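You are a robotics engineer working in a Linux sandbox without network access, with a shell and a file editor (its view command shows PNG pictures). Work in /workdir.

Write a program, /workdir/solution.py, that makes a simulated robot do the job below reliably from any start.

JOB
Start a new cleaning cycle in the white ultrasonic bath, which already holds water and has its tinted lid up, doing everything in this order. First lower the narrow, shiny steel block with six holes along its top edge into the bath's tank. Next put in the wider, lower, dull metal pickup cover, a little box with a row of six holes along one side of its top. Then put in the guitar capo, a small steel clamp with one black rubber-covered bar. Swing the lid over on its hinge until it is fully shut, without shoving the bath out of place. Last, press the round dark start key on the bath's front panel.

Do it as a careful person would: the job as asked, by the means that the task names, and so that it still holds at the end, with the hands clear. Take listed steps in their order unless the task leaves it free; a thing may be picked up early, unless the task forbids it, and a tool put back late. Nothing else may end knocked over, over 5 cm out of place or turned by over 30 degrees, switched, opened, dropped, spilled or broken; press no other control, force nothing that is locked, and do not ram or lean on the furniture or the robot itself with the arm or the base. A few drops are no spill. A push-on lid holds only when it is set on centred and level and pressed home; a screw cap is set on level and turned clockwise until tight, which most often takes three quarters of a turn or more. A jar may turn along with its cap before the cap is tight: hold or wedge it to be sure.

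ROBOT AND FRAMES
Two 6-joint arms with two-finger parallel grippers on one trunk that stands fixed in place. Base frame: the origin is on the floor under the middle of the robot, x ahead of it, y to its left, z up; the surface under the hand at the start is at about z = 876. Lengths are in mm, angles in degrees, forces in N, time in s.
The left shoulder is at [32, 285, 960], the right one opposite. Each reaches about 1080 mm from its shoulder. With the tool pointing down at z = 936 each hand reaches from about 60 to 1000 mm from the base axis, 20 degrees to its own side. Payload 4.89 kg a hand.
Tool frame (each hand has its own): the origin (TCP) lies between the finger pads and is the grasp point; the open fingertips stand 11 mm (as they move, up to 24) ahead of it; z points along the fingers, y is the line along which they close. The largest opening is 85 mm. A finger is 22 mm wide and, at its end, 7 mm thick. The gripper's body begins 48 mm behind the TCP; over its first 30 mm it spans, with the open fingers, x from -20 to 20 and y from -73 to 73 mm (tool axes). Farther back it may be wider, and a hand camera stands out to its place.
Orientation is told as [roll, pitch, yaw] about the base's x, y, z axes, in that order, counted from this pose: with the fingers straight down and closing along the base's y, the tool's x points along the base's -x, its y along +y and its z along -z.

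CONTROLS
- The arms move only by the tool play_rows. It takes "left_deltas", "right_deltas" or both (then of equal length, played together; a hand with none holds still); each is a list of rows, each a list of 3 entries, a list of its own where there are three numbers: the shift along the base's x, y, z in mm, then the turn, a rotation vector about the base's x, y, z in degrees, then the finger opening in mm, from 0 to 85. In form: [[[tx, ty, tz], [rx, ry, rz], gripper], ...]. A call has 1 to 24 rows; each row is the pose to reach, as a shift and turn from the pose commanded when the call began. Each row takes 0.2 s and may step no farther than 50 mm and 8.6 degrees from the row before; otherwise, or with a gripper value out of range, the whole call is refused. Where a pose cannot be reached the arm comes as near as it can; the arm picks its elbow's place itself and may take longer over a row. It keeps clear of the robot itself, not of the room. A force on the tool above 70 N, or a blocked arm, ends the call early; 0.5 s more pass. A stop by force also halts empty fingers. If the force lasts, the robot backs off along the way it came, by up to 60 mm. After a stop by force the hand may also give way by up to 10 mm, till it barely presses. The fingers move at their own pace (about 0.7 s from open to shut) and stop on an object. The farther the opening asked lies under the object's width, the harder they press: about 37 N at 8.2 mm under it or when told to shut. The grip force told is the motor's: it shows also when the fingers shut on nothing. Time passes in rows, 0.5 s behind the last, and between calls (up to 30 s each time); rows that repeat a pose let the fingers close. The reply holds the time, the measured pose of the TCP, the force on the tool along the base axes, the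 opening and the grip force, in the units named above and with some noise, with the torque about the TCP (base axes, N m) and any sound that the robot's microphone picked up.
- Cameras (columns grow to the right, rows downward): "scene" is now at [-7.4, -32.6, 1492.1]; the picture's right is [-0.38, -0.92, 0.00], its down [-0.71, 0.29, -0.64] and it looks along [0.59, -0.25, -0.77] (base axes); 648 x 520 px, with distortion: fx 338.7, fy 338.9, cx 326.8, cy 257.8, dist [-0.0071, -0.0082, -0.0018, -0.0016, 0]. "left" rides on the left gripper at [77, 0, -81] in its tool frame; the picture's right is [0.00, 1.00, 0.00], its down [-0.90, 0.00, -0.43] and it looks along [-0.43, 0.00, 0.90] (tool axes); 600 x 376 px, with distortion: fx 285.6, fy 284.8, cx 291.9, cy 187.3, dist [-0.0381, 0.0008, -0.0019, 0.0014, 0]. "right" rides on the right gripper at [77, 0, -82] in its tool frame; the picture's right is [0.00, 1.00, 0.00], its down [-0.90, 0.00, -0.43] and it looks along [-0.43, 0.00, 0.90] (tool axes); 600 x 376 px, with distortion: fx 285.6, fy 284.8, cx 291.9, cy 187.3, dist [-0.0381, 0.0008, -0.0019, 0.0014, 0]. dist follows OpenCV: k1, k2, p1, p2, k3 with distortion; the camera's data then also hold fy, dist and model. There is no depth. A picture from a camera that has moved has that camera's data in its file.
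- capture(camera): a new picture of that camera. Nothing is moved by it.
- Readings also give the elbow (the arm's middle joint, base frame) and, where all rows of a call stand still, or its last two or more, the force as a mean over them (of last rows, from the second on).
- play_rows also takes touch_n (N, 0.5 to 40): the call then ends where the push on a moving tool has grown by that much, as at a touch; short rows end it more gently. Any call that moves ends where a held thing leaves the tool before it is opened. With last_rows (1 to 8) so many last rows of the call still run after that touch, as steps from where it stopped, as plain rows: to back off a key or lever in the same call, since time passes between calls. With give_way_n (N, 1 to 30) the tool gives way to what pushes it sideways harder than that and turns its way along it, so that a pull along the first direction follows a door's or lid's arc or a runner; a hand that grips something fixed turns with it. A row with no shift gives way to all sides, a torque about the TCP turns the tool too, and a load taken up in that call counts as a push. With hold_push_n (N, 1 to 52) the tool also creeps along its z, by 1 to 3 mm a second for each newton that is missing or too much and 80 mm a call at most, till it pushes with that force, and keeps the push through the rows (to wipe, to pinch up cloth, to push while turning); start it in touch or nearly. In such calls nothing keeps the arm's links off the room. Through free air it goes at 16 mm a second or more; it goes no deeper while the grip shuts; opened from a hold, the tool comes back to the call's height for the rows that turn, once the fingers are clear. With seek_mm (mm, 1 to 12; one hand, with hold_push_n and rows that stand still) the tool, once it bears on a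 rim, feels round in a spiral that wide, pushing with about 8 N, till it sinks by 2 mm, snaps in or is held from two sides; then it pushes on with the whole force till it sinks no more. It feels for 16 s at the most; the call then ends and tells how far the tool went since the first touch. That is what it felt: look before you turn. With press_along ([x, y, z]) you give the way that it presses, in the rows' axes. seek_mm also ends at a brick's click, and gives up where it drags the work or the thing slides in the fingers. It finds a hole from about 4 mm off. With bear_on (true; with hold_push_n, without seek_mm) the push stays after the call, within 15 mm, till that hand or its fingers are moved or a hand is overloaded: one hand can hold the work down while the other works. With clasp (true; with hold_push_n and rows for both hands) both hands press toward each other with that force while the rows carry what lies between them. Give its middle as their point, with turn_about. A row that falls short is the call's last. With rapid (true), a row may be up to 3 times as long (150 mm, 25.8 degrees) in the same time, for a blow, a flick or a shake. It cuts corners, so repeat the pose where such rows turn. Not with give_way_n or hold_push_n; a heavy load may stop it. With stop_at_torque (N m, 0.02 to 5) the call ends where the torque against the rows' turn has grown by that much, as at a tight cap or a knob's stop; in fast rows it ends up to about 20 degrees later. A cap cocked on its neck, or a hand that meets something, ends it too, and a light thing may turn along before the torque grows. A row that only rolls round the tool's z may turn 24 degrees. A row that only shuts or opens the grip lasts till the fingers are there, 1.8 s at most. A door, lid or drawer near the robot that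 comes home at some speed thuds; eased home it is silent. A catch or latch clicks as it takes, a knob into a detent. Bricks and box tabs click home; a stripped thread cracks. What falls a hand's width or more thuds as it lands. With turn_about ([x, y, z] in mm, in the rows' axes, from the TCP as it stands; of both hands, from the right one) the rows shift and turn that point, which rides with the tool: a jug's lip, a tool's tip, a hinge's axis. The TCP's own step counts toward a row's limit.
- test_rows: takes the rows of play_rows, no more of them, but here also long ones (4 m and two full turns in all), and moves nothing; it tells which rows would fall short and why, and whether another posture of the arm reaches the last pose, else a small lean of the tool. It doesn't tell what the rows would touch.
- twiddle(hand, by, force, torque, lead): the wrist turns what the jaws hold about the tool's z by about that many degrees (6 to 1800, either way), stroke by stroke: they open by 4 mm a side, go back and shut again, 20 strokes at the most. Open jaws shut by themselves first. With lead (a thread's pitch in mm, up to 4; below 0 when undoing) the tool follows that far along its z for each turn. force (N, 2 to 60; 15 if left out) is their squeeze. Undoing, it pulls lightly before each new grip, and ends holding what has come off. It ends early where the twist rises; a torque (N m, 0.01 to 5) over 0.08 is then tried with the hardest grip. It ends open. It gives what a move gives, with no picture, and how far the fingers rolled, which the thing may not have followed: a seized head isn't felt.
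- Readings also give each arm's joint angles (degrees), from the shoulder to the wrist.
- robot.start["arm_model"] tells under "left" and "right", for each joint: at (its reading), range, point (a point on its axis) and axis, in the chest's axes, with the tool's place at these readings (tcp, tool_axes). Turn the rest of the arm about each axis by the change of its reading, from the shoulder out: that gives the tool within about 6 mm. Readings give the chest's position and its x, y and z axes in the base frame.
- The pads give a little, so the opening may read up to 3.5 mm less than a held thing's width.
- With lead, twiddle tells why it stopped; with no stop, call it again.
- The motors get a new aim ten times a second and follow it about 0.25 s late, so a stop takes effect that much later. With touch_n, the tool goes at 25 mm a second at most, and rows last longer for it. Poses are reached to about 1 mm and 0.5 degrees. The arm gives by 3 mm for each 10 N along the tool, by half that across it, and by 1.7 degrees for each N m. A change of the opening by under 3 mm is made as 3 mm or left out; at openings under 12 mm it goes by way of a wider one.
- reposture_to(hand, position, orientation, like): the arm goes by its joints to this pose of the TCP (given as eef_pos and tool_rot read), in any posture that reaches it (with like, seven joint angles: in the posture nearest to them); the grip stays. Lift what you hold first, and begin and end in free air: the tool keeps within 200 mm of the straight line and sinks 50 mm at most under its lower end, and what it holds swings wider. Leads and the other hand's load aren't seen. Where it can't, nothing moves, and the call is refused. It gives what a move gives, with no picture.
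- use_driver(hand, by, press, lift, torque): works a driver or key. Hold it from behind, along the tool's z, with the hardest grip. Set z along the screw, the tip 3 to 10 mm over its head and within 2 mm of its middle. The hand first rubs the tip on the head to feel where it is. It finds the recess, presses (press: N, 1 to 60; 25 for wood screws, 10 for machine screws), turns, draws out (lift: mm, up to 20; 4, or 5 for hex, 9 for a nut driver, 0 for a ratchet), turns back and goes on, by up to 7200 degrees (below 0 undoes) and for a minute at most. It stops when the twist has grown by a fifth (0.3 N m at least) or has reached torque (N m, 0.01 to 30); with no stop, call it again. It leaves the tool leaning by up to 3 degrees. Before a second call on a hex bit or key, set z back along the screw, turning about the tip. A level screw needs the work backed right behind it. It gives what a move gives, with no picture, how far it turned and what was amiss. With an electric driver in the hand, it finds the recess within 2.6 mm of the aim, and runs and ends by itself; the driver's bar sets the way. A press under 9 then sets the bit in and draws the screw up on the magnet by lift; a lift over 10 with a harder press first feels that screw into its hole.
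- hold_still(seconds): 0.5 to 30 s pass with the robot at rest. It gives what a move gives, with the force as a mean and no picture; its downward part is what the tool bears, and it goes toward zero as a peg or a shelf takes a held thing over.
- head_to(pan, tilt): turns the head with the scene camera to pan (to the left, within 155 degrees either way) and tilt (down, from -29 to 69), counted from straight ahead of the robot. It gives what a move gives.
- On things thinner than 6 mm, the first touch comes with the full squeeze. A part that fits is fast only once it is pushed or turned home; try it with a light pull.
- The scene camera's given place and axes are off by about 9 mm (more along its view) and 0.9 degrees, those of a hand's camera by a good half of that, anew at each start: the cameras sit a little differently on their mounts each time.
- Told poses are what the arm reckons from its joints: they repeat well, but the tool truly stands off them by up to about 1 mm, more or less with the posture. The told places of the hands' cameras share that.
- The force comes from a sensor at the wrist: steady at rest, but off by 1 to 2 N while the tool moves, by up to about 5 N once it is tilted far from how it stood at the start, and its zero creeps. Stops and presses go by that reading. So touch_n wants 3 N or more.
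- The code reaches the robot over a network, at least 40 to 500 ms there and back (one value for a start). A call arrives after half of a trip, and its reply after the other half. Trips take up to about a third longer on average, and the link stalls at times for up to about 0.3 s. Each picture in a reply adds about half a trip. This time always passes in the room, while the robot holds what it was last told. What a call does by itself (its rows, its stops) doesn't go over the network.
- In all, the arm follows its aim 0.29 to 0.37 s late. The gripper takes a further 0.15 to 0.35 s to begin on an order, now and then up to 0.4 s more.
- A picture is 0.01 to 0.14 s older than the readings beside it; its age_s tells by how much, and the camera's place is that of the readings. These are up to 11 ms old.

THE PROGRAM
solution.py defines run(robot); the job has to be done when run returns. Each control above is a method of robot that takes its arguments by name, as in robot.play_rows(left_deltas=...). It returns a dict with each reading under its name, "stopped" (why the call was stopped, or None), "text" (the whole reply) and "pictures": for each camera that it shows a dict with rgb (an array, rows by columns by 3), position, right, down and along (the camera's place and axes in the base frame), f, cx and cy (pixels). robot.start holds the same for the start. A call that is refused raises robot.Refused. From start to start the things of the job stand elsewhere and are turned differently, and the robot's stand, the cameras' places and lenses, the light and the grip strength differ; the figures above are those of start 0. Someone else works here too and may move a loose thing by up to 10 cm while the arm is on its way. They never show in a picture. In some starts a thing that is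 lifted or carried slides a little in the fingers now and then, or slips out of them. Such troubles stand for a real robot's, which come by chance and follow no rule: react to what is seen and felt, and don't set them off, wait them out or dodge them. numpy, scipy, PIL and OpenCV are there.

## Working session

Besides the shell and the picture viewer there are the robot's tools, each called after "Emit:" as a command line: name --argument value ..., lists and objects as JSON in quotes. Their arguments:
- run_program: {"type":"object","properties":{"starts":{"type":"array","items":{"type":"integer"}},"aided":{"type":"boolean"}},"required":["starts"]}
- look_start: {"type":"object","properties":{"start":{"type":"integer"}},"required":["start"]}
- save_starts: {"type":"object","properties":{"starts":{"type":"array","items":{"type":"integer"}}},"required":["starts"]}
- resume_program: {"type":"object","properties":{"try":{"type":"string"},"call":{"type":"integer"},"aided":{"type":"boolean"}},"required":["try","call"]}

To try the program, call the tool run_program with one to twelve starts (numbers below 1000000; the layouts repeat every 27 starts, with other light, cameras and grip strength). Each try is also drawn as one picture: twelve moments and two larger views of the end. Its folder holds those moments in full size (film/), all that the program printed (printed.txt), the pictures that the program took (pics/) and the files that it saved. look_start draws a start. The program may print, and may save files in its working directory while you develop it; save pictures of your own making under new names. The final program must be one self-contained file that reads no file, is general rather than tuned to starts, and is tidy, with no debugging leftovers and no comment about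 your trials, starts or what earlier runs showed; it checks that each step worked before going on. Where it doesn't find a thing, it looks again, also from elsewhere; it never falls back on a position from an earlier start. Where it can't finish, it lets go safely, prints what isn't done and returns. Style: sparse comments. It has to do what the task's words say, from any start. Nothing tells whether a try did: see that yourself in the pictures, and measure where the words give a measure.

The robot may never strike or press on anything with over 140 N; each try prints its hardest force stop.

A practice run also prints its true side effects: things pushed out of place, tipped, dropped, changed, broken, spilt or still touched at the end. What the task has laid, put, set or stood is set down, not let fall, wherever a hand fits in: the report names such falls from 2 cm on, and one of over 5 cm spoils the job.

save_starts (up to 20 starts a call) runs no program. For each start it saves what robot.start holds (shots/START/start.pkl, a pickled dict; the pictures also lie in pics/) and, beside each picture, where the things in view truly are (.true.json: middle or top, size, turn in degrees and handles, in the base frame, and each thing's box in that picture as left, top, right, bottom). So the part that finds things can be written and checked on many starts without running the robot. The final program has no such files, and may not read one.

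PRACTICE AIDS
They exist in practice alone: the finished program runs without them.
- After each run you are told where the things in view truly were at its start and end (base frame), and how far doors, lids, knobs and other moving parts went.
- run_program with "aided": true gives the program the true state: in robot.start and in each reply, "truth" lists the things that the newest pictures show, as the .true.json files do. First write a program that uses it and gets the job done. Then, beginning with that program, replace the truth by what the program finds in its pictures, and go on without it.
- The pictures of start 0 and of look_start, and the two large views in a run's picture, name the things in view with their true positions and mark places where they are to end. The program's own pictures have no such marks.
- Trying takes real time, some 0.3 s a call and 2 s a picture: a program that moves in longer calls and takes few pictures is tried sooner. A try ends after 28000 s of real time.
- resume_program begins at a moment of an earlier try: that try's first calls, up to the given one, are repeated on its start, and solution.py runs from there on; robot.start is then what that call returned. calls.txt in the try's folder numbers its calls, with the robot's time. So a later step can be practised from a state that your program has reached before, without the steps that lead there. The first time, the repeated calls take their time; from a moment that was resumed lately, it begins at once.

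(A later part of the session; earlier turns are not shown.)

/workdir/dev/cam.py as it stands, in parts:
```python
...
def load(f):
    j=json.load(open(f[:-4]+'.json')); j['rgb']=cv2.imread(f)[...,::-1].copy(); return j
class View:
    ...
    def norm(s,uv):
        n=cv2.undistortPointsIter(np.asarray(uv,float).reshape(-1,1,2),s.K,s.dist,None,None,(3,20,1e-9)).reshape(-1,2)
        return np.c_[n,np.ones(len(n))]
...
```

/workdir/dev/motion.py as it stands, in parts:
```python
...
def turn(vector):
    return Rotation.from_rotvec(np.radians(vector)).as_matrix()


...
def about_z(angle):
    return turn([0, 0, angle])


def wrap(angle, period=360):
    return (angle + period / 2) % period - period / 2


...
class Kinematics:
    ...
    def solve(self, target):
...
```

View /workdir/v/a.jpg

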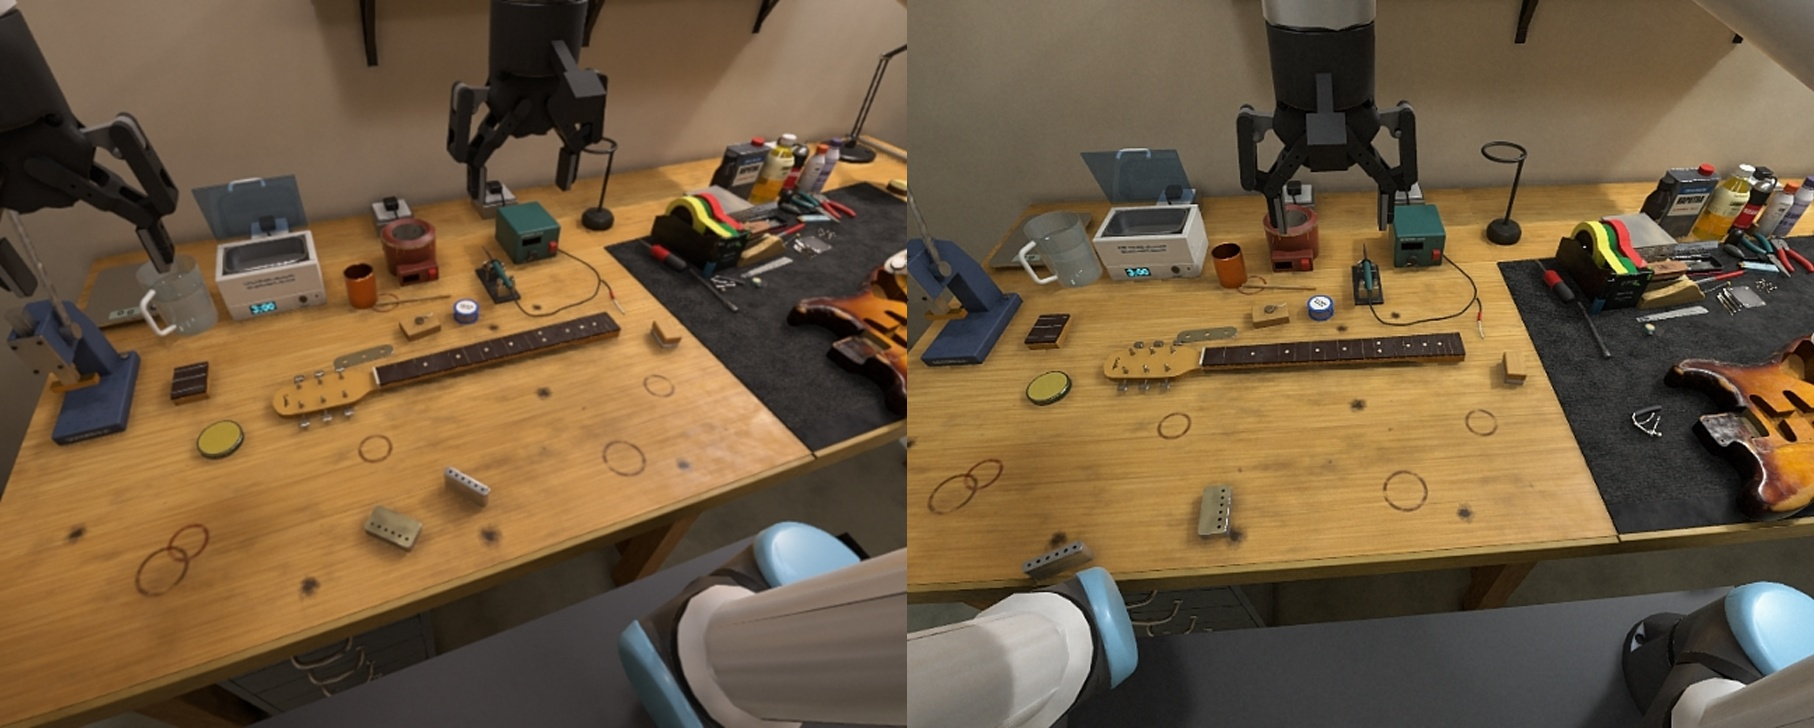

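View /workdir/v/b.jpg

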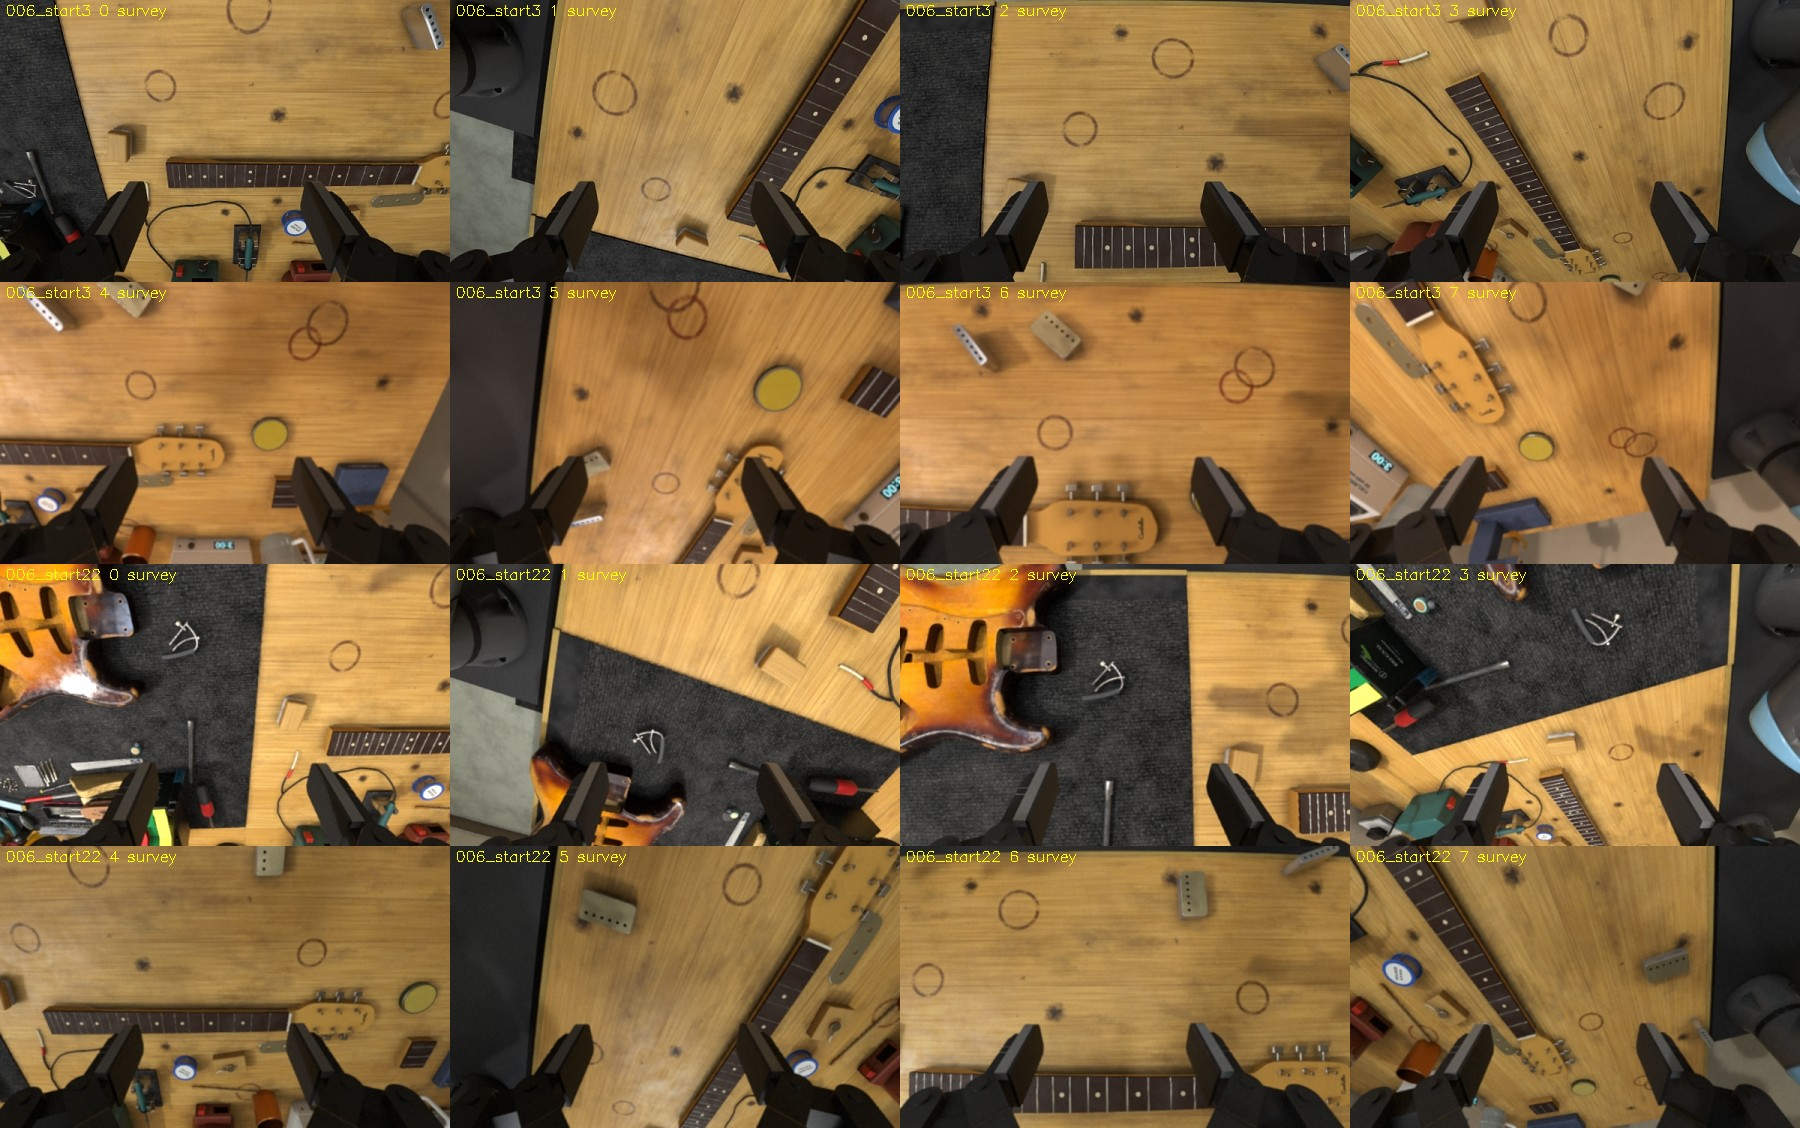

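```bash
cd /workdir; cat > dev/vision.py <<'E'
import itertools
import cv2
import numpy as np
from scipy import ndimage
from scipy.optimize import least_squares
from scipy.spatial.transform import Rotation
from motion import *


def blur(image, sigma):
    return cv2.GaussianBlur(image, (0, 0), sigma)


def band(image, fine, coarse):
    return blur(image, fine) - blur(image, coarse)


def sample(image, uv, outside=0.0):
    flat = np.asarray(uv, np.float32).reshape(-1, uv.shape[-2], 2)
    values = cv2.remap(image, flat, None, cv2.INTER_LINEAR, borderValue=outside)
    return values.reshape(uv.shape[:-1] + image.shape[2:])


class View:
    """A picture with its camera; mount is the camera's correction (mm, degrees) in its own axes."""

    def __init__(self, picture, mount=np.zeros(6), opening=85.0):
        self.rgb = picture["rgb"].astype(np.float32)
        self.grey = self.rgb.mean(2)
        self.log = np.log(self.grey + 12)
        self.K = np.array([[picture["f"], 0, picture["cx"]], [0, picture["fy"], picture["cy"]], [0, 0, 1]])
        self.dist = np.array(picture["dist"], float)
        u, _, vt = np.linalg.svd(np.array([picture[k] for k in ("right", "down", "along")], float).T)
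        self.told = np.array(picture["position"], float), u @ vt
        self.correct(mount)
        rows, columns = np.indices(self.grey.shape)
        side = np.abs(columns - picture["cx"])
        fingers = (rows > 222) & (side > 1.1 * opening - 22) & (side < 1.3 * opening + 50 + 1.5 * (rows - 222))
        self.clear = (~fingers).astype(np.float32)

    def correct(self, mount):
        position, axes = self.told
        self.position, self.axes = position + axes @ mount[:3], axes @ turn(mount[3:])

    def project(self, points):
        local = (points - self.position) @ self.axes
        depth = np.maximum(local[..., 2], 1e-3)
        x, y = local[..., 0] / depth, local[..., 1] / depth
        r2 = np.minimum(x * x + y * y, 4)
        k1, k2, p1, p2, k3 = self.dist
        radial = 1 + r2 * (k1 + r2 * (k2 + r2 * k3))
        u = x * radial + 2 * p1 * x * y + p2 * (r2 + 2 * x * x)
        v = y * radial + p1 * (r2 + 2 * y * y) + 2 * p2 * x * y
        return np.stack([u, v], -1) * self.K.diagonal()[:2] + self.K[:2, 2]

    def bearings(self, uv):
        flat = cv2.undistortPoints(np.asarray(uv, float).reshape(-1, 1, 2), self.K, self.dist)[:, 0]
        return np.c_[flat, np.ones(len(flat))]

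    def on_level(self, uv, z):
        rays = self.bearings(uv) @ self.axes.T
        return self.position + rays * ((z - self.position[2]) / np.minimum(rays[:, 2], -1e-3))[:, None]

    def sees(self, points):
        return sample(self.clear, self.project(np.atleast_2d(points))) > 0.99


def level_grid(centre, half, step):
    ticks = np.arange(-half, half + step / 2, step)
    x, y = np.meshgrid(ticks, ticks)
    return np.stack([x, y, 0 * x], -1) + centre


def match_on_bench(a, b, grid, reach):
    maps = []
    for view in (a, b):
        uv = view.project(grid)
        near = np.linalg.norm(grid - view.position, axis=2) < 480
        valid = cv2.erode(((sample(view.clear, uv) > 0.99) & near).astype(np.uint8), np.ones((41, 41)), borderValue=0)
        maps.append((band(sample(view.log, uv), 1.2, 6), valid))
    (first, valid_first), (second, valid_second) = maps
    inner = cv2.erode(valid_first & valid_second, np.ones((2 * reach + 1,) * 2), borderValue=0)
    corners = cv2.goodFeaturesToTrack(first, 120, 1e-4, 14, mask=inner, blockSize=15)
    pairs = []
    for u, v in [] if corners is None else corners[:, 0].astype(int):
        wide = 18 + reach
        score = cv2.matchTemplate(second[v - wide:v + wide + 1, u - wide:u + wide + 1],
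                                  first[v - 18:v + 19, u - 18:u + 19], cv2.TM_CCOEFF_NORMED)
        row, column = np.unravel_index(score.argmax(), score.shape)
        if score.max() < 0.6 or min(row, column) == 0 or max(row, column) == 2 * reach:
            continue
        local = score[row - 1:row + 2, column - 1:column + 2].astype(float)
        slope = np.array([local[1, 2] - local[1, 0], local[2, 1] - local[0, 1]]) / 2
        mixed = (local[2, 2] + local[0, 0] - local[0, 2] - local[2, 0]) / 4
        bend = -np.array([[np.diff(local[1], 2)[0], mixed], [mixed, np.diff(local[:, 1], 2)[0]]])
        if np.linalg.eigvalsh(bend)[0] > 0.012:
            shift = np.array([column, row]) - reach + np.linalg.solve(bend, slope)
            pairs.append([a.project(grid[v, u]), b.project(grid[v, u] + [*shift, 0])])
    pairs = np.array(pairs).reshape(-1, 2, 2)
    return (a, b, a.bearings(pairs[:, 0]), b.bearings(pairs[:, 1])) if len(pairs) else None


def calibrate(views, centre):
    """The camera's mounting error and the bench's height, from bench marks seen in several pictures."""
    def misses(values):
        for view in views:
            view.correct(values[:6])
        across, along = [], []
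        for a, b, first, second in matches:
            rays = [first @ a.axes.T, second @ b.axes.T]
            hits = [view.position + ray * ((values[6] - view.position[2]) / ray[:, 2:]) for view, ray in zip((a, b), rays)]
            parallax = (rays[0] / rays[0][:, 2:] - rays[1] / rays[1][:, 2:])[:, :2]
            parallax /= np.linalg.norm(parallax, axis=1)[:, None]
            gap = (hits[0] - hits[1])[:, :2]
            across.append(gap[:, 0] * parallax[:, 1] - gap[:, 1] * parallax[:, 0])
            along.append((gap * parallax).sum(1))
        return np.r_[np.concatenate(across), 0.7 * np.concatenate(along), (values - start) / [12, 12, 12, 1.5, 1.5, 1.5, 12]]

    values = start = np.r_[np.zeros(6), centre[2]]
    for reach, scales in ((22, (4, 1.5, 0.6)), (5, (0.35,))):
        grid = level_grid([*centre[:2], values[6]], 330, 1.0)
        matches = [m for a, b in itertools.combinations(views, 2) if (m := match_on_bench(a, b, grid, reach))]
        if sum(len(m[2]) for m in matches) < 30:
            return None
        for scale in scales:
            values = least_squares(misses, values, loss="cauchy", f_scale=scale, x_scale=[5, 5, 5, 1, 1, 1, 5]).x
    r=misses(values); n=(len(r)-7)//2
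    calibrate.info=[len(m[2]) for m in matches], np.median(np.abs(r[:n])), np.median(np.abs(r[n:2*n]))
    return values[:6], values[6]
E
cat > dev/tcal.py <<'E'
import sys,glob,pickle,time; sys.path.insert(0,'dev')
from vision import *
np.set_printoptions(suppress=True,precision=2,linewidth=200)
out={}
for run in sorted(glob.glob('runs/00[56]*')):
    L=pickle.load(open(run+'/log.pkl','rb'))['log']
    for side,c in (('right',[430,-430,876.]),('left',[420,100,876.])):
        t=time.time(); V=[View(e['pic']) for e in L if e['tag']=='survey' and e['camera']==side]
        r=calibrate(V,np.array(c)); out[run,side]=r
        print(run,side,r and r[0],r and round(r[1],2),calibrate.info[0],np.round(calibrate.info[1:],2),round(time.time()-t,1))
pickle.dump(out,open('dev/cal.pkl','wb'))
E
python dev/tcal.py
```

```text
runs/005_start0 right [-0.58  2.69  7.67  0.11  0.26 -0.72] 876.67 [88, 87, 78, 73, 63, 71] [0.09 0.15] 1.6
runs/005_start0 left [ 0.29 -5.12  3.42 -0.53  0.03 -0.03] 875.73 [69, 87, 57, 61, 47, 42] [0.16 0.19] 1.5
runs/006_start11 right [ 3.6   0.06 -8.45 -0.26  0.8   0.15] 875.92 [94, 74, 76, 69, 61, 68] [0.13 0.17] 1.5
runs/006_start11 left [-5.09  1.76  8.53 -0.43 -0.01  0.07] 874.52 [78, 88, 63, 53, 43, 57] [0.12 0.12] 1.5
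runs/006_start19 right [-3.47 -1.24  2.94 -0.37  0.71 -0.27] 875.32 [92, 87, 77, 85, 75, 83] [0.09 0.08] 1.5
runs/006_start19 left [ 4.31 -2.72  1.37 -0.06 -0.1   0.01] 874.48 [75, 79, 73, 75, 59, 67] [0.13 0.15] 1.5
runs/006_start2 right [-0.71 -4.43  3.04 -0.01  0.33  0.18] 876.68 [89, 90, 85, 87, 82, 77] [0.13 0.13] 1.7
runs/006_start2 left [-1.57 -4.7  -6.24 -0.44 -0.16 -0.29] 876.05 [68, 55, 44, 59, 47, 57] [0.16 0.24] 1.6
runs/006_start22 right [-7.03 -8.78 -3.74  0.44 -0.41  0.04] 879.89 [91, 91, 111, 87, 85, 117] [0.09 0.1 ] 1.6
runs/006_start22 left [ 1.31  0.41 -8.6  -0.26  0.64  0.5 ] 875.23 [64, 69, 61, 66, 45, 68] [0.12 0.13] 1.6
runs/006_start3 right [-2.37  1.91 -0.8   0.77 -0.23 -0.06] 875.9 [95, 86, 84, 96, 81, 85] [0.08 0.1 ] 1.5
runs/006_start3 left [ 1.95  2.85  0.07 -0.51  0.54 -0.23] 875.2 [63, 63, 43, 53, 42, 59] [0.16 0.16] 1.6
runs/006_start7 right [-10.55   1.25   8.72  -0.32   0.33   0.24] 879.32 [95, 98, 117, 84, 91, 120] [0.12 0.13] 1.6
runs/006_start7 left [-0.92  2.11  1.17  0.15  0.37  0.03] 875.65 [70, 55, 53, 57, 47, 56] [0.19 0.21] 1.6
```

```bash
cd /workdir; cat >> dev/vision.py <<'E'


def rectified(view, origin, axes, half, step):
    """The picture laid onto the plane through origin that the two first columns of axes span."""
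    grid = level_grid(np.zeros(3), half, step) @ axes.T + origin
    uv = view.project(grid)
    return grid, sample(view.log, uv), sample(view.clear, uv) > 0.99


def dark_spots(view, origin, axes, half):
    step = 0.7
    grid, image, valid = rectified(view, origin, axes, half, step)
    smooth = blur(image, 1.25 / step)
    xx, yy, xy = (cv2.Sobel(smooth, -1, *order) / 4 for order in ((2, 0), (0, 2), (1, 1)))
    pit = ((xx + yy) / 2 - np.hypot((xx - yy) / 2, xy)) * (1.25 / step) ** 2
    pit *= cv2.erode(valid.astype(np.uint8), np.ones((7, 7)))
    rows, columns = np.nonzero((pit == cv2.dilate(pit, np.ones((7, 7)))) & (pit > 0.008))
    inside = (np.minimum(rows, columns) > 0) & (np.maximum(rows, columns) < len(pit) - 1)
    rows, columns = rows[inside], columns[inside]
    shift = [(pit[rows + j, columns + i] - pit[rows - j, columns - i])
             / (4 * pit[rows, columns] - 2 * pit[rows + j, columns + i] - 2 * pit[rows - j, columns - i] + 1e-9)
             for i, j in ((1, 0), (0, 1))]
    return grid[rows, columns] + step * np.transpose(shift) @ axes[:, :2].T, pit[rows, columns]


def hole_rows(view, origin, axes, half):
    """Rows of just six evenly spaced holes near a plane, as (points on that plane, depth of shade)."""
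    spots, shade = dark_spots(view, origin, axes, half)
    if len(spots) < 6:
        return []
    tree, rows = cKDTree(spots), {}
    pairs = tree.query_pairs(6.2 * HOLE_PITCH, output_type="ndarray")
    pairs = pairs[np.linalg.norm(spots[pairs[:, 0]] - spots[pairs[:, 1]], axis=1) > 4.0 * HOLE_PITCH]
    first, last = spots[pairs[:, :1]], spots[pairs[:, 1:]]
    gaps, index = tree.query(first + (last - first) * (np.arange(-1, 7) / 5)[:, None])
    for gap, row in zip(*(a[gaps[:, 1:7].max(1) < 1.1] for a in (gaps, index))):
        level = np.median(shade[row[1:7]])
        longer = any(gap[end] < 1.5 and shade[row[end]] > 0.5 * level for end in (0, 7))
        if shade[row[1:7]].min() > 0.35 * level and not longer:
            rows[row[1]] = spots[row[1:7]], level
    return list(rows.values())
E
sed -i 's/^from scipy.spatial.transform/from scipy.spatial import cKDTree\nfrom scipy.spatial.transform/; s/^from motion import \*/from motion import *\nHOLE_PITCH = 10.5/' dev/vision.py
cat > dev/data.py <<'E'
import sys,glob,pickle,time,re; sys.path.insert(0,'dev')
import numpy as np
np.set_printoptions(suppress=True,precision=2,linewidth=200)
CAL=pickle.load(open('dev/cal.pkl','rb'))
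def entries(pat,runs='runs/00[56]*'):
    for run in sorted(glob.glob(runs)):
        L=pickle.load(open(run+'/log.pkl','rb'))['log']
        for i,e in enumerate(L):
            if e['camera']!='scene' and re.search(pat,e['tag']):
                e['id']=f"{run[9:]}:{i}:{e['tag'][:12]}"; e['mount'],e['z']=CAL[run,e['camera']]; e['T']={t['name']:t for t in e['truth'] or []}
                e['open']=e['reading'][e['camera']+'_grip_width']
                yield e
E
cat > dev/trow.py <<'E'
from data import *
from vision import *
for e in entries('survey|(far|hover|near) (trem|pick)'):
    v=View(e['pic'],e['mount'],e['open']); t=time.time()
    c=v.on_level([[292,130]],903.)[0]
    out=[]; seen=set()
    for pts,lev in hole_rows(v,c,np.eye(3),380):
        k=np.arange(6)-2.5; m=pts.mean(0); d=k@pts/(k@k); res=np.abs(pts-m-np.outer(k,d)).max()
        P=v.position+(m-v.position)*10.5/np.linalg.norm(d); s=f"FALSE {P} "
        for n in ('tremolo block','pickup cover'):
            if n in e['T'] and np.linalg.norm(P[:2]-e['T'][n]['centre'][:2])<30:
                T=e['T'][n]; l=about_z(-T['yaw'])@(P-[*T['centre'][:2],T['foot_top_z'][1]]); seen.add(n)
                s=f"{n[:4]} {l.round(1)} a{wrap(np.degrees(np.arctan2(d[1],d[0]))-T['yaw'],180):.1f}"
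        out.append(s+f" s{lev:.3f} r{res:.2f}")
    for n in ('tremolo block','pickup cover'):
        if n in e['T'] and n not in seen:
            T=e['T'][n]; c=np.array([*T['centre'][:2],T['foot_top_z'][1]]); d=about_z(T['yaw'])@[33,0,0]
            if v.sees(np.array([c-d,c+d,c])).all(): out.append(f"MISS {n[:4]} {np.linalg.norm(c-v.position):.0f}")
    if out: print(e['id'],' | '.join(out))
print(time.time()-t)
E
python dev/trow.py
```

```text
start0:0:survey FALSE [ 346.13 -696.09  914.45]  s0.026 r0.55 | FALSE [ 399.41 -755.98  870.68]  s0.022 r0.49 | FALSE [ 369.42 -684.83  912.59]  s0.022 r0.48 | FALSE [ 435.52 -669.9   932.58]  s0.022 r0.58 | FALSE [ 442.87 -649.67  961.55]  s0.014 r0.73 | FALSE [ 477.43 -644.18  959.13]  s0.015 r0.86 | MISS pick 521
start0:2:survey FALSE [ 323.43 -754.5   901.08]  s0.018 r0.95 | FALSE [ 374.24 -725.9   920.23]  s0.027 r0.63 | FALSE [ 352.15 -674.16  909.1 ]  s0.021 r0.57 | FALSE [ 408.31 -737.76  897.96]  s0.020 r0.83 | FALSE [ 429.38 -731.53  882.11]  s0.015 r0.86 | FALSE [ 458.93 -739.83  908.62]  s0.052 r0.75 | FALSE [ 477.23 -682.82  917.04]  s0.026 r0.51 | FALSE [ 488.47 -687.81  930.66]  s0.029 r0.86 | FALSE [ 499.33 -694.01  933.37]  s0.020 r0.44 | FALSE [ 512.1  -692.1   899.54]  s0.032 r0.93 | FALSE [ 581.84 -491.39  948.32]  s0.034 r0.54
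start0:3:survey MISS pick 595
start0:4:survey pick [-0.2 10.  -2. ] a-0.0 s0.249 r0.09 | trem [ 0.3 -0.1 -0.7] a0.2 s0.351 r0.11
start0:5:survey trem [-0.3  0.1  0.1] a-0.0 s0.441 r0.16 | pick [ 0.3 10.3 -1.6] a-0.3 s0.170 r0.27
start0:6:survey trem [ 0.4 -0.3 -0.6] a0.0 s0.369 r0.12
start0:7:survey trem [ 0.8 -0.3  1.2] a0.3 s0.227 r0.09
start0:10:far tremolo  trem [ 0.6  0.2 -1. ] a0.1 s0.454 r0.08
start0:11:hover tremol trem [ 0.4 -0.5 -0.6] a0.2 s0.576 r0.06
start0:12:near tremolo trem [-0.1 -0.5 -0.2] a0.3 s0.478 r0.08
start0:21:far pickup c pick [ 0.   9.1 -1.1] a0.1 s0.480 r0.09
start0:22:hover pickup pick [ 0.4  9.  -0.8] a0.1 s0.402 r0.06 | FALSE [702.8  315.11 889.87]  s0.027 r0.57
start0:23:near pickup  pick [ 0.5  9.3 -0.7] a0.1 s0.377 r0.08
start11:0:survey trem [-1.5  0.1 -1.2] a-0.6 s0.195 r0.09
start11:2:survey FALSE [ 406.76 -719.31  936.09]  s0.019 r0.62 | FALSE [ 474.15 -692.79  930.07]  s0.026 r0.79 | trem [-1.9 -0.3 -1. ] a-0.5 s0.268 r0.05
start11:3:survey trem [-0.3 -0.4  0.2] a-1.1 s0.065 r0.27
start11:4:survey pick [-0.9  9.7 -4.9] a0.1 s0.362 r0.05
start11:5:survey pick [-0.7  8.6 -4. ] a0.2 s0.432 r0.02
start11:6:survey pick [-1.6  9.7 -3.4] a0.2 s0.358 r0.06
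start11:7:survey pick [-1.   9.8 -2.7] a0.1 s0.182 r0.16
start11:10:far tremolo  trem [-0.8  0.4 -3. ] a-0.5 s0.423 r0.11
start11:11:hover tremol trem [ 0.4  0.5 -2. ] a-0.6 s0.388 r0.12
start11:12:near tremolo trem [ 0.6  0.5 -2.1] a-0.4 s0.299 r0.10
start11:19:far pickup c pick [-1.1  9.4 -3.7] a0.2 s0.397 r0.04
start11:20:hover pickup pick [ 0.2  9.7 -3. ] a0.1 s0.329 r0.15 | MISS trem 725
start11:21:near pickup  pick [-0.1  9.8 -2.7] a0.1 s0.367 r0.08
start19:0:survey pick [-1.8  7.8  0.2] a0.2 s0.277 r0.13
start19:1:survey FALSE [ 196.76 -455.4   845.08]  s0.016 r0.49
start19:2:survey FALSE [ 309.32 -753.21  912.16]  s0.022 r0.68
start19:4:survey pick [3.8 8.7 0.1] a-0.5 s0.505 r0.14 | trem [1.1 2.3 0.8] a-0.7 s0.463 r0.15 | FALSE [433.17 344.35 952.54]  s0.026 r0.90
start19:5:survey FALSE [195.13 100.77 861.64]  s0.041 r0.75
start19:6:survey trem [1.1 1.2 1.8] a-0.7 s0.549 r0.18 | pick [3.  9.2 0.7] a-0.2 s0.419 r0.20
start19:7:survey trem [ 0.1  2.4 -0.6] a-0.5 s0.404 r0.11 | FALSE [716.97 132.86 869.08]  s0.040 r0.63
start19:10:far tremolo  pick [3.3 8.6 0.7] a-0.6 s0.626 r0.11 | trem [ 0.6  1.3 -0.7] a-1.0 s0.460 r0.17
start19:11:hover tremol FALSE [142.63 156.08 905.6 ]  s0.011 r0.83 | trem [-1.8  1.3  0.8] a-1.1 s0.303 r0.21
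start19:12:near tremolo FALSE [204.17 105.11 907.43]  s0.012 r0.66 | FALSE [205.56 147.42 896.28]  s0.018 r0.74 | trem [-2.4  0.9  1.4] a-1.0 s0.219 r0.29
start19:19:far pickup c pick [1.8 8.7 0.5] a-0.4 s0.531 r0.07
start19:20:hover pickup pick [2.1 8.  0.5] a-0.1 s0.474 r0.19
start19:21:near pickup  pick [2.4 8.1 0.5] a-0.3 s0.540 r0.26
start2:0:survey FALSE [ 345.63 -672.06  943.62]  s0.024 r0.74 | FALSE [ 407.71 -708.04  919.21]  s0.018 r0.63 | FALSE [ 472.18 -749.19  896.59]  s0.027 r0.58 | FALSE [ 542.21 -750.81  864.04]  s0.025 r0.44 | FALSE [ 389.85 -665.65  923.6 ]  s0.029 r0.75 | FALSE [ 338.   -626.88  961.17]  s0.036 r0.62
start2:2:survey FALSE [ 285.09 -764.26  896.84]  s0.019 r0.88 | FALSE [ 324.63 -766.92  886.59]  s0.033 r0.75 | FALSE [ 328.98 -731.96  904.27]  s0.025 r0.63 | FALSE [ 316.35 -722.38  913.02]  s0.034 r0.44 | FALSE [ 325.31 -726.62  901.64]  s0.029 r0.63 | FALSE [ 362.11 -760.28  878.5 ]  s0.040 r0.59 | FALSE [ 411.5  -783.84  879.56]  s0.025 r0.68 | FALSE [ 454.59 -738.03  899.9 ]  s0.032 r0.42 | FALSE [ 456.2  -761.47  863.2 ]  s0.036 r0.58 | FALSE [ 412.24 -665.61  953.3 ]  s0.027 r0.92 | FALSE [ 481.54 -709.38  932.85]  s0.019 r0.71 | FALSE [ 498.15 -740.48  874.44]  s0.029 r0.93 | FALSE [ 272.01 -766.34  830.54]  s0.028 r0.67 | FALSE [ 351.5  -718.63  902.93]  s0.024 r1.09 | FALSE [ 325.93 -666.84  942.04]  s0.020 r0.92 | FALSE [ 310.49 -698.18  905.6 ]  s0.022 r0.76 | FALSE [ 332.41 -694.35  900.42]  s0.039 r0.51 | FALSE [ 430.11 -682.18  918.59]  s0.028 r0.30 | FALSE [ 443.23 -688.28  931.21]  s0.028 r0.82 | FALSE [ 459.36 -653.72  949.54]  s0.036 r0.57 | FALSE [ 410.38 -668.72  908.29]  s0.028 r1.14 | FALSE [ 448.39 -684.67  886.8 ]  s0.027 r0.38
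start2:4:survey trem [-0.1  0.3 -0.2] a0.2 s0.255 r0.08 | pick [ 0.2  8.9 -0.9] a-0.1 s0.230 r0.13
start2:5:survey pick [-0.2  8.7 -1.1] a-0.1 s0.351 r0.08 | FALSE [727.93 255.57 854.41]  s0.027 r0.63
start2:6:survey trem [-0.1  0.6  0.4] a0.0 s0.307 r0.10 | pick [ 0.1  9.  -0.3] a0.0 s0.246 r0.09
start2:10:far tremolo  trem [-0.3  0.3  0.2] a-0.0 s0.355 r0.06
start2:11:hover tremol trem [-0.1  0.7 -0. ] a0.0 s0.435 r0.04
start2:12:near tremolo trem [ 0.1  1.1 -0.2] a0.1 s0.448 r0.06
start2:19:far pickup c pick [-0.1  8.7 -0.3] a0.1 s0.368 r0.07
start2:20:hover pickup pick [-1.   8.7  0.3] a-0.3 s0.354 r0.09
start2:21:near pickup  pick [-1.2  9.   0.2] a-0.4 s0.339 r0.12
start22:0:survey FALSE [ 389.35 -567.55  925.74]  s0.031 r0.84 | FALSE [ 319.34 -521.35  880.04]  s0.035 r0.77 | FALSE [ 374.88 -512.25  965.54]  s0.017 r0.95 | FALSE [ 312.51 -500.85  841.06]  s0.029 r0.91 | FALSE [ 431.07 -448.14  960.49]  s0.030 r0.76 | FALSE [ 461.21 -470.19  920.09]  s0.024 r0.64 | FALSE [ 314.42 -415.85  858.7 ]  s0.026 r0.84 | FALSE [ 491.78 -448.6   905.8 ]  s0.017 r0.94
start22:1:survey FALSE [ 274.66 -481.37  879.16]  s0.019 r0.64 | FALSE [ 305.55 -433.57  914.26]  s0.027 r0.53 | FALSE [ 354.82 -401.15  876.62]  s0.023 r0.62 | FALSE [ 382.54 -378.3   898.41]  s0.022 r0.60 | FALSE [ 394.19 -373.15  888.33]  s0.028 r0.87 | FALSE [ 461.75 -541.32  872.96]  s0.024 r0.48
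start22:2:survey FALSE [ 410.98 -599.93  865.34]  s0.032 r1.01 | FALSE [ 450.85 -527.28  951.77]  s0.025 r0.86 | FALSE [ 467.14 -527.72  947.44]  s0.032 r1.04 | FALSE [ 575.89 -531.59  897.26]  s0.024 r0.59 | FALSE [ 469.07 -513.95  929.91]  s0.041 r0.68 | FALSE [ 510.04 -502.05  907.12]  s0.036 r0.66 | FALSE [ 562.38 -511.75  901.67]  s0.021 r0.67 | FALSE [ 329.07 -478.54  926.96]  s0.021 r0.73 | FALSE [ 321.33 -445.13  904.92]  s0.022 r0.62 | FALSE [ 361.39 -428.69  895.96]  s0.033 r0.51 | FALSE [ 399.56 -385.64  847.71]  s0.031 r0.88 | FALSE [ 457.15 -445.4   865.31]  s0.026 r0.55 | FALSE [ 584.99 -427.95  898.5 ]  s0.028 r0.49 | FALSE [ 430.48 -421.37  920.44]  s0.022 r0.53
start22:3:survey FALSE [ 351.27 -506.89  941.57]  s0.021 r0.77 | FALSE [ 460.68 -534.38  872.67]  s0.044 r0.57 | FALSE [ 492.97 -535.07  889.78]  s0.024 r0.51 | FALSE [ 505.57 -511.25  905.8 ]  s0.038 r0.60 | FALSE [ 277.46 -372.8   842.79]  s0.025 r0.98 | FALSE [ 313.93 -432.78  930.  ]  s0.027 r0.71 | FALSE [ 471.68 -415.55  896.36]  s0.023 r0.48 | FALSE [ 436.45 -380.06  885.85]  s0.063 r0.66 | FALSE [ 524.25 -584.68  888.81]  s0.033 r0.77 | FALSE [ 519.38 -538.09  880.5 ]  s0.033 r0.70 | FALSE [ 511.92 -536.65  931.3 ]  s0.022 r0.97 | FALSE [ 532.1  -481.14  880.5 ]  s0.028 r0.71 | FALSE [ 518.36 -382.34  888.3 ]  s0.030 r0.50 | FALSE [ 616.63 -626.18  887.1 ]  s0.027 r0.82 | FALSE [ 568.28 -567.12  949.86]  s0.024 r0.77 | FALSE [ 572.5  -499.7   876.12]  s0.033 r0.97 | FALSE [ 569.74 -252.4   935.75]  s0.041 r0.87 | FALSE [ 527.4  -261.36  949.73]  s0.073 r0.55
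start22:5:survey pick [ 0.1  9.2 -0.8] a0.4 s0.305 r0.08
start22:6:survey pick [-0.2  9.5 -0.1] a0.5 s0.226 r0.06
start22:7:survey pick [-0.2  9.9  0.5] a-0.0 s0.148 r0.15
start22:10:far tremolo  pick [ 0.2 10.3 -1. ] a0.3 s0.227 r0.15 | trem [-0.6  0.3  0.2] a0.1 s0.314 r0.10
start22:11:hover tremol pick [ 0.7  9.7 -0.2] a0.3 s0.200 r0.18 | trem [-0.7  0.2 -0.7] a0.1 s0.325 r0.14
start22:12:near tremolo pick [ 0.6  9.6 -0.1] a0.3 s0.201 r0.18 | trem [-0.7  0.1 -0.6] a0.1 s0.319 r0.16
start22:16:far tremolo  pick [ 0.4 10.4 -0.9] a0.3 s0.224 r0.13 | trem [-1.   0.3 -0.4] a0.1 s0.306 r0.11
start22:17:hover tremol pick [ 0.5  9.8 -0.5] a0.2 s0.199 r0.12 | trem [-0.6  0.3 -0.1] a0.3 s0.336 r0.08
start22:18:near tremolo pick [1.  9.  0.4] a0.2 s0.208 r0.11 | trem [-0.6  0.3 -0.1] a0.2 s0.345 r0.04
start22:22:far tremolo  pick [ 0.6 10.1 -0.4] a0.2 s0.232 r0.09 | trem [-0.9  0.3 -0.4] a0.1 s0.302 r0.13
start22:23:hover tremol pick [ 0.3 10.4 -1.2] a0.4 s0.195 r0.11 | trem [-0.7  0.1 -1. ] a0.1 s0.346 r0.07
start22:24:near tremolo pick [ 0.3 10.2 -1.1] a0.4 s0.203 r0.07 | trem [-0.5  0.5  0. ] a0.2 s0.339 r0.13
start22:28:far tremolo  pick [-0.6 11.4 -1.9] a0.4 s0.213 r0.09 | trem [-0.9  0.1  0.2] a0.2 s0.318 r0.06
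start22:29:hover tremol pick [ 0.6 10.1 -0.5] a0.4 s0.209 r0.12 | FALSE [193.83 382.59 950.08]  s0.013 r0.71 | trem [-0.7  0.4 -0.3] a0.1 s0.320 r0.11
start22:30:near tremolo pick [ 0.5 10.1 -0.5] a0.5 s0.201 r0.10 | trem [-0.8  0.3 -0.3] a0.2 s0.317 r0.12
start3:0:survey FALSE [ 361.   -683.77  950.93]  s0.016 r1.00 | FALSE [ 365.46 -761.68  879.63]  s0.039 r0.58 | FALSE [ 323.73 -739.62  872.53]  s0.028 r0.66 | FALSE [ 388.35 -726.85  904.4 ]  s0.031 r0.86 | FALSE [ 410.13 -732.03  883.2 ]  s0.028 r0.38 | FALSE [ 446.24 -696.77  940.31]  s0.031 r0.48 | FALSE [ 463.93 -761.76  865.34]  s0.041 r0.75 | FALSE [ 475.22 -750.59  898.16]  s0.031 r0.84 | FALSE [ 551.11 -696.8   936.33]  s0.028 r0.66 | FALSE [ 446.55 -687.94  907.71]  s0.026 r0.61 | trem [-1.3 -2.8  2.6] a-0.7 s0.291 r0.23
start3:1:survey FALSE [ 419.76 -663.25  886.5 ]  s0.055 r0.72
start3:2:survey FALSE [ 332.73 -693.25  945.64]  s0.044 r0.95 | FALSE [ 332.46 -735.2   925.88]  s0.031 r0.95 | FALSE [ 321.47 -781.    879.19]  s0.050 r0.61 | FALSE [ 319.93 -723.85  913.81]  s0.032 r0.35 | FALSE [ 357.51 -801.96  879.63]  s0.028 r0.84 | FALSE [ 430.02 -740.44  921.72]  s0.032 r0.78 | FALSE [ 452.52 -737.12  918.46]  s0.027 r0.80 | FALSE [ 458.15 -737.98  902.47]  s0.039 r0.64 | FALSE [ 447.37 -689.19  933.3 ]  s0.028 r0.77 | FALSE [ 458.08 -702.27  950.4 ]  s0.023 r0.50 | FALSE [ 501.15 -741.03  876.44]  s0.039 r0.84 | FALSE [ 522.86 -733.13  906.54]  s0.032 r0.41 | FALSE [ 509.17 -696.16  910.55]  s0.041 r0.67
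start3:3:survey FALSE [ 618.66 -347.    844.59]  s0.018 r0.54
start3:4:survey trem [ 1.5  0.8 -1.6] a-0.3 s0.175 r0.10
start3:6:survey trem [ 1.8  0.7 -0.5] a-0.2 s0.168 r0.14 | pick [1.9 9.5 0.1] a0.4 s0.159 r0.05
start3:10:far tremolo  trem [ 1.7  1.5 -0.5] a-0.5 s0.234 r0.13 | pick [ 1.5 10.1 -0.4] a0.3 s0.240 r0.08
start3:11:hover tremol trem [0.8 1.3 0. ] a-0.4 s0.315 r0.06 | pick [ 1.2 10.  -0.3] a0.7 s0.142 r0.16
start3:12:near tremolo trem [ 0.7  1.4 -0.5] a-0.3 s0.310 r0.10 | pick [ 1.9 10.6 -1.1] a-0.2 s0.101 r0.13
start3:19:far pickup c pick [ 1.9 10.1 -1.6] a0.4 s0.238 r0.10
start3:20:hover pickup pick [ 1.2 10.2 -0.9] a0.2 s0.235 r0.07
start3:21:near pickup  pick [ 0.5 10.2 -0.4] a0.2 s0.292 r0.08
start7:0:survey FALSE [ 365.9  -525.29  881.89]  s0.031 r0.65 | FALSE [ 404.77 -560.54  890.49]  s0.026 r0.72 | FALSE [ 403.55 -541.07  924.38]  s0.042 r0.72 | FALSE [ 408.95 -545.57  925.83]  s0.037 r0.72 | FALSE [ 509.03 -696.23  950.66]  s0.018 r0.75 | FALSE [ 523.31 -716.93  919.15]  s0.031 r0.74 | FALSE [ 501.01 -562.09  952.74]  s0.014 r0.74 | FALSE [ 520.66 -546.63  921.54]  s0.031 r0.61 | FALSE [ 591.27 -651.83  851.15]  s0.023 r0.58 | FALSE [ 344.83 -515.05  887.12]  s0.032 r0.78 | FALSE [ 342.07 -476.23  950.81]  s0.033 r0.63 | FALSE [ 368.1  -507.05  866.1 ]  s0.024 r0.62 | FALSE [ 474.86 -518.7   912.42]  s0.034 r0.68 | FALSE [ 344.2  -466.39  918.06]  s0.022 r0.75 | FALSE [ 439.89 -467.81  929.81]  s0.028 r0.90 | FALSE [ 463.83 -455.74  936.08]  s0.025 r0.80 | FALSE [ 400.43 -429.32  877.48]  s0.025 r0.83 | FALSE [ 391.38 -432.35  912.44]  s0.030 r0.68 | FALSE [ 381.62 -410.07  907.23]  s0.028 r0.76 | FALSE [ 422.66 -411.58  885.19]  s0.023 r0.64 | FALSE [ 409.19 -387.99  845.49]  s0.032 r0.88 | FALSE [ 465.2  -380.53  876.6 ]  s0.047 r0.87 | FALSE [ 556.47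 -375.19  883.81]  s0.040 r0.91 | FALSE [ 606.47 -452.87  884.97]  s0.028 r0.89 | FALSE [ 652.39 -444.57  835.16]  s0.017 r0.78 | FALSE [ 611.77 -466.09  923.35]  s0.017 r0.81
start7:1:survey FALSE [ 332.61 -463.52  889.74]  s0.029 r0.80 | FALSE [ 338.7  -461.35  931.24]  s0.025 r0.66 | FALSE [ 377.14 -490.86  940.51]  s0.019 r0.62 | FALSE [ 376.54 -470.09  920.73]  s0.026 r0.59 | FALSE [ 345.73 -449.41  872.37]  s0.033 r0.54 | FALSE [ 348.81 -464.21  846.06]  s0.024 r0.77 | FALSE [ 375.03 -468.34  854.81]  s0.028 r0.76 | FALSE [ 419.61 -409.39  945.86]  s0.026 r0.75 | FALSE [ 293.33 -371.93  931.07]  s0.022 r0.56 | FALSE [ 305.01 -433.51  913.54]  s0.030 r0.45 | FALSE [ 308.83 -436.81  905.1 ]  s0.034 r0.75 | FALSE [ 346.51 -402.94  931.54]  s0.022 r0.86 | FALSE [ 329.12 -450.08  836.44]  s0.022 r0.57 | FALSE [ 360.87 -422.05  885.28]  s0.022 r0.49 | FALSE [ 330.75 -413.34  895.54]  s0.026 r1.08 | FALSE [ 374.76 -406.99  901.63]  s0.024 r0.55 | FALSE [ 377.75 -411.03  895.48]  s0.021 r0.52 | FALSE [ 386.05 -390.43  900.16]  s0.034 r0.74 | FALSE [ 382.49 -377.39  898.99]  s0.030 r0.65 | FALSE [ 420.56 -370.96  883.5 ]  s0.045 r0.69 | FALSE [ 461.01 -539.02  874.51]  s0.030 r0.55 | FALSE [ 453.62 -394.49  923.28]  s0.022 r0.90 | FALSE [ 426.22 -383.01  952.87]  s0.031 r0.60 | FALSE [ 511.03 -602.98  841.67]  s0.017 r0.95 | FALSE [ 496.58 -380.24  890.35]  s0.027 r0.55
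start7:2:survey FALSE [ 298.1  -562.37  895.26]  s0.039 r0.49 | FALSE [ 336.69 -526.83  929.46]  s0.024 r0.63 | FALSE [ 459.34 -536.64  872.75]  s0.034 r0.95 | FALSE [ 453.27 -527.03  950.74]  s0.034 r0.82 | FALSE [ 277.17 -499.85  898.2 ]  s0.022 r0.66 | FALSE [ 299.21 -493.75  898.69]  s0.027 r0.62 | FALSE [ 364.6  -484.63  943.27]  s0.043 r0.80 | FALSE [ 335.02 -501.52  910.31]  s0.024 r0.64 | FALSE [ 511.55 -501.42  906.44]  s0.042 r0.58 | FALSE [ 388.83 -476.6   949.21]  s0.033 r0.55 | FALSE [ 333.48 -427.71  911.47]  s0.042 r0.59 | FALSE [ 353.09 -440.36  905.05]  s0.029 r0.70 | FALSE [ 342.23 -445.08  870.29]  s0.032 r0.57 | FALSE [ 398.55 -383.89  849.46]  s0.037 r0.80 | FALSE [ 425.2  -427.53  935.93]  s0.025 r0.54 | FALSE [ 436.97 -433.39  895.43]  s0.037 r0.75 | FALSE [ 473.1  -468.61  930.29]  s0.039 r0.74 | FALSE [ 479.45 -465.34  890.87]  s0.045 r0.73 | FALSE [ 489.21 -458.82  914.  ]  s0.033 r0.94 | FALSE [ 513.31 -474.79  871.94]  s0.030 r0.93 | FALSE [ 550.97 -463.85  889.47]  s0.029 r0.38 | FALSE [ 593.14 -488.16  889.35]  s0.075 r0.91 | FALSE [ 566.32 -457.7   901.92]  s0.038 r0.57 | FALSE [ 489.86 -459.67  948.  ]  s0.027 r0.71 | FALSE [ 445.2  -418.43  871.54]  s0.038 r0.56 | FALSE [ 461.44 -425.57  953.44]  s0.047 r0.71 | FALSE [ 538.6  -436.61  882.22]  s0.042 r0.95 | FALSE [ 567.49 -445.03  939.34]  s0.025 r0.94
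start7:3:survey FALSE [ 291.22 -479.79  883.57]  s0.025 r0.96 | FALSE [ 348.41 -508.12  931.12]  s0.030 r0.77 | FALSE [ 461.69 -528.83  929.92]  s0.040 r0.67 | FALSE [ 495.39 -565.59  883.37]  s0.025 r0.72 | FALSE [ 484.01 -527.53  874.96]  s0.028 r0.57 | FALSE [ 518.8  -537.99  882.7 ]  s0.035 r0.85 | FALSE [ 458.21 -547.46  943.03]  s0.026 r0.93 | FALSE [ 479.47 -531.51  909.95]  s0.034 r0.78 | FALSE [ 507.07 -509.17  904.45]  s0.041 r0.76 | FALSE [ 476.67 -469.43  892.66]  s0.034 r0.84 | FALSE [ 343.76 -441.78  869.08]  s0.029 r0.73 | FALSE [ 495.52 -447.41  891.24]  s0.017 r0.83 | FALSE [ 322.03 -424.78  908.33]  s0.020 r0.56 | FALSE [ 336.04 -426.66  939.92]  s0.032 r0.50 | FALSE [ 408.55 -439.66  932.53]  s0.023 r0.96 | FALSE [ 541.43 -577.12  925.53]  s0.035 r0.92 | FALSE [ 535.08 -560.98  931.14]  s0.018 r0.68 | FALSE [ 515.13 -563.77  938.06]  s0.045 r0.67 | FALSE [ 563.12 -463.98  899.46]  s0.037 r0.60 | FALSE [ 522.44 -437.13  947.73]  s0.028 r0.67 | FALSE [ 581.03 -554.06  918.56]  s0.044 r0.77 | FALSE [ 569.42 -563.9   951.31]  s0.031 r0.55 | FALSE [ 587.01 -510.1   845.74]  s0.023 r0.94 | FALSE [ 745.01 -573.02  839.61]  s0.036 r0.59 | FALSE [ 601.65 -485.99  953.32]  s0.022 r0.63 | FALSE [ 687.6  -463.73  903.51]  s0.039 r1.00 | FALSE [ 648.89 -445.35  912.16]  s0.028 r0.68 | FALSE [ 664.45 -447.8   923.01]  s0.021 r0.87 | FALSE [ 566.92 -423.23  907.09]  s0.038 r0.69 | FALSE [ 594.47 -376.5   882.26]  s0.044 r0.98
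start7:4:survey trem [-0.9  0.8 -0.3] a0.2 s0.208 r0.15 | FALSE [ 561.24 -156.99  916.52]  s0.013 r0.68
start7:5:survey FALSE [ 89.33 -15.28 866.55]  s0.013 r0.96 | trem [0.1 1.1 1. ] a0.5 s0.181 r0.13 | FALSE [631.21 195.12 834.7 ]  s0.011 r0.71
start7:6:survey FALSE [558.51  20.92 913.87]  s0.019 r0.78 | trem [-0.6  0.4  0.6] a0.2 s0.214 r0.07 | pick [-0.  10.6  0.9] a-0.3 s0.132 r0.23
start7:7:survey trem [-0.6  0.6 -0.4] a0.2 s0.176 r0.15
start7:10:far tremolo  trem [-0.9  1.1 -0. ] a0.1 s0.262 r0.08
start7:11:hover tremol trem [-2.   0.3  0.5] a0.2 s0.212 r0.12
start7:12:near tremolo trem [-2.6 -0.3  0.9] a0.2 s0.187 r0.14
start7:19:far pickup c FALSE [194.47 265.15 903.14]  s0.017 r0.91 | pick [ 1.   8.5 -0.1] a-0.3 s0.272 r0.11
start7:20:hover pickup FALSE [ 69.   373.31 883.6 ]  s0.025 r0.58 | pick [ 0.1  9.  -0.4] a-0.1 s0.337 r0.04
start7:21:near pickup  FALSE [187.88 398.   917.01]  s0.025 r0.86 | pick [-0.1  8.8 -0.1] a-0.3 s0.422 r0.08
0.21450018882751465
```

```bash
cd /workdir; cat > dev/vcapo.py <<'E'
from data import *
from vision import *
ims=[];last={}
for e in entries('survey|(far|hover|near) capo|relayed'):
    if 'capo' not in e['T']: continue
    T=e['T']['capo']; c=np.array(T['centre'],float); v=View(e['pic'],e['mount'],e['open'])
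    key=e['id'].split(':')[0],e['tag'],e['camera']; last[key]=last.get(key,0)+1
    if last[key]>(2 if e['tag']=='survey' else 1) or not v.sees(c).all(): continue
    g=level_grid(np.zeros(3),52,.55)@about_z(T['yaw']).T+c
    im=np.clip(255*(sample(v.rgb,v.project(g))/255)**.8,0,255).astype(np.uint8)[...,::-1].copy()
    cv2.putText(im,e['id']+f" {np.linalg.norm(c-v.position):.0f}",(2,10),0,.33,(0,255,255),1); ims.append(im)
n=9
while len(ims)%n: ims.append(ims[0]*0)
cv2.imwrite('v/a.jpg',np.vstack([np.hstack(ims[i:i+n]) for i in range(0,len(ims),n)]),[1,92])
E
python dev/vcapo.py
```

```text
(no output)
```

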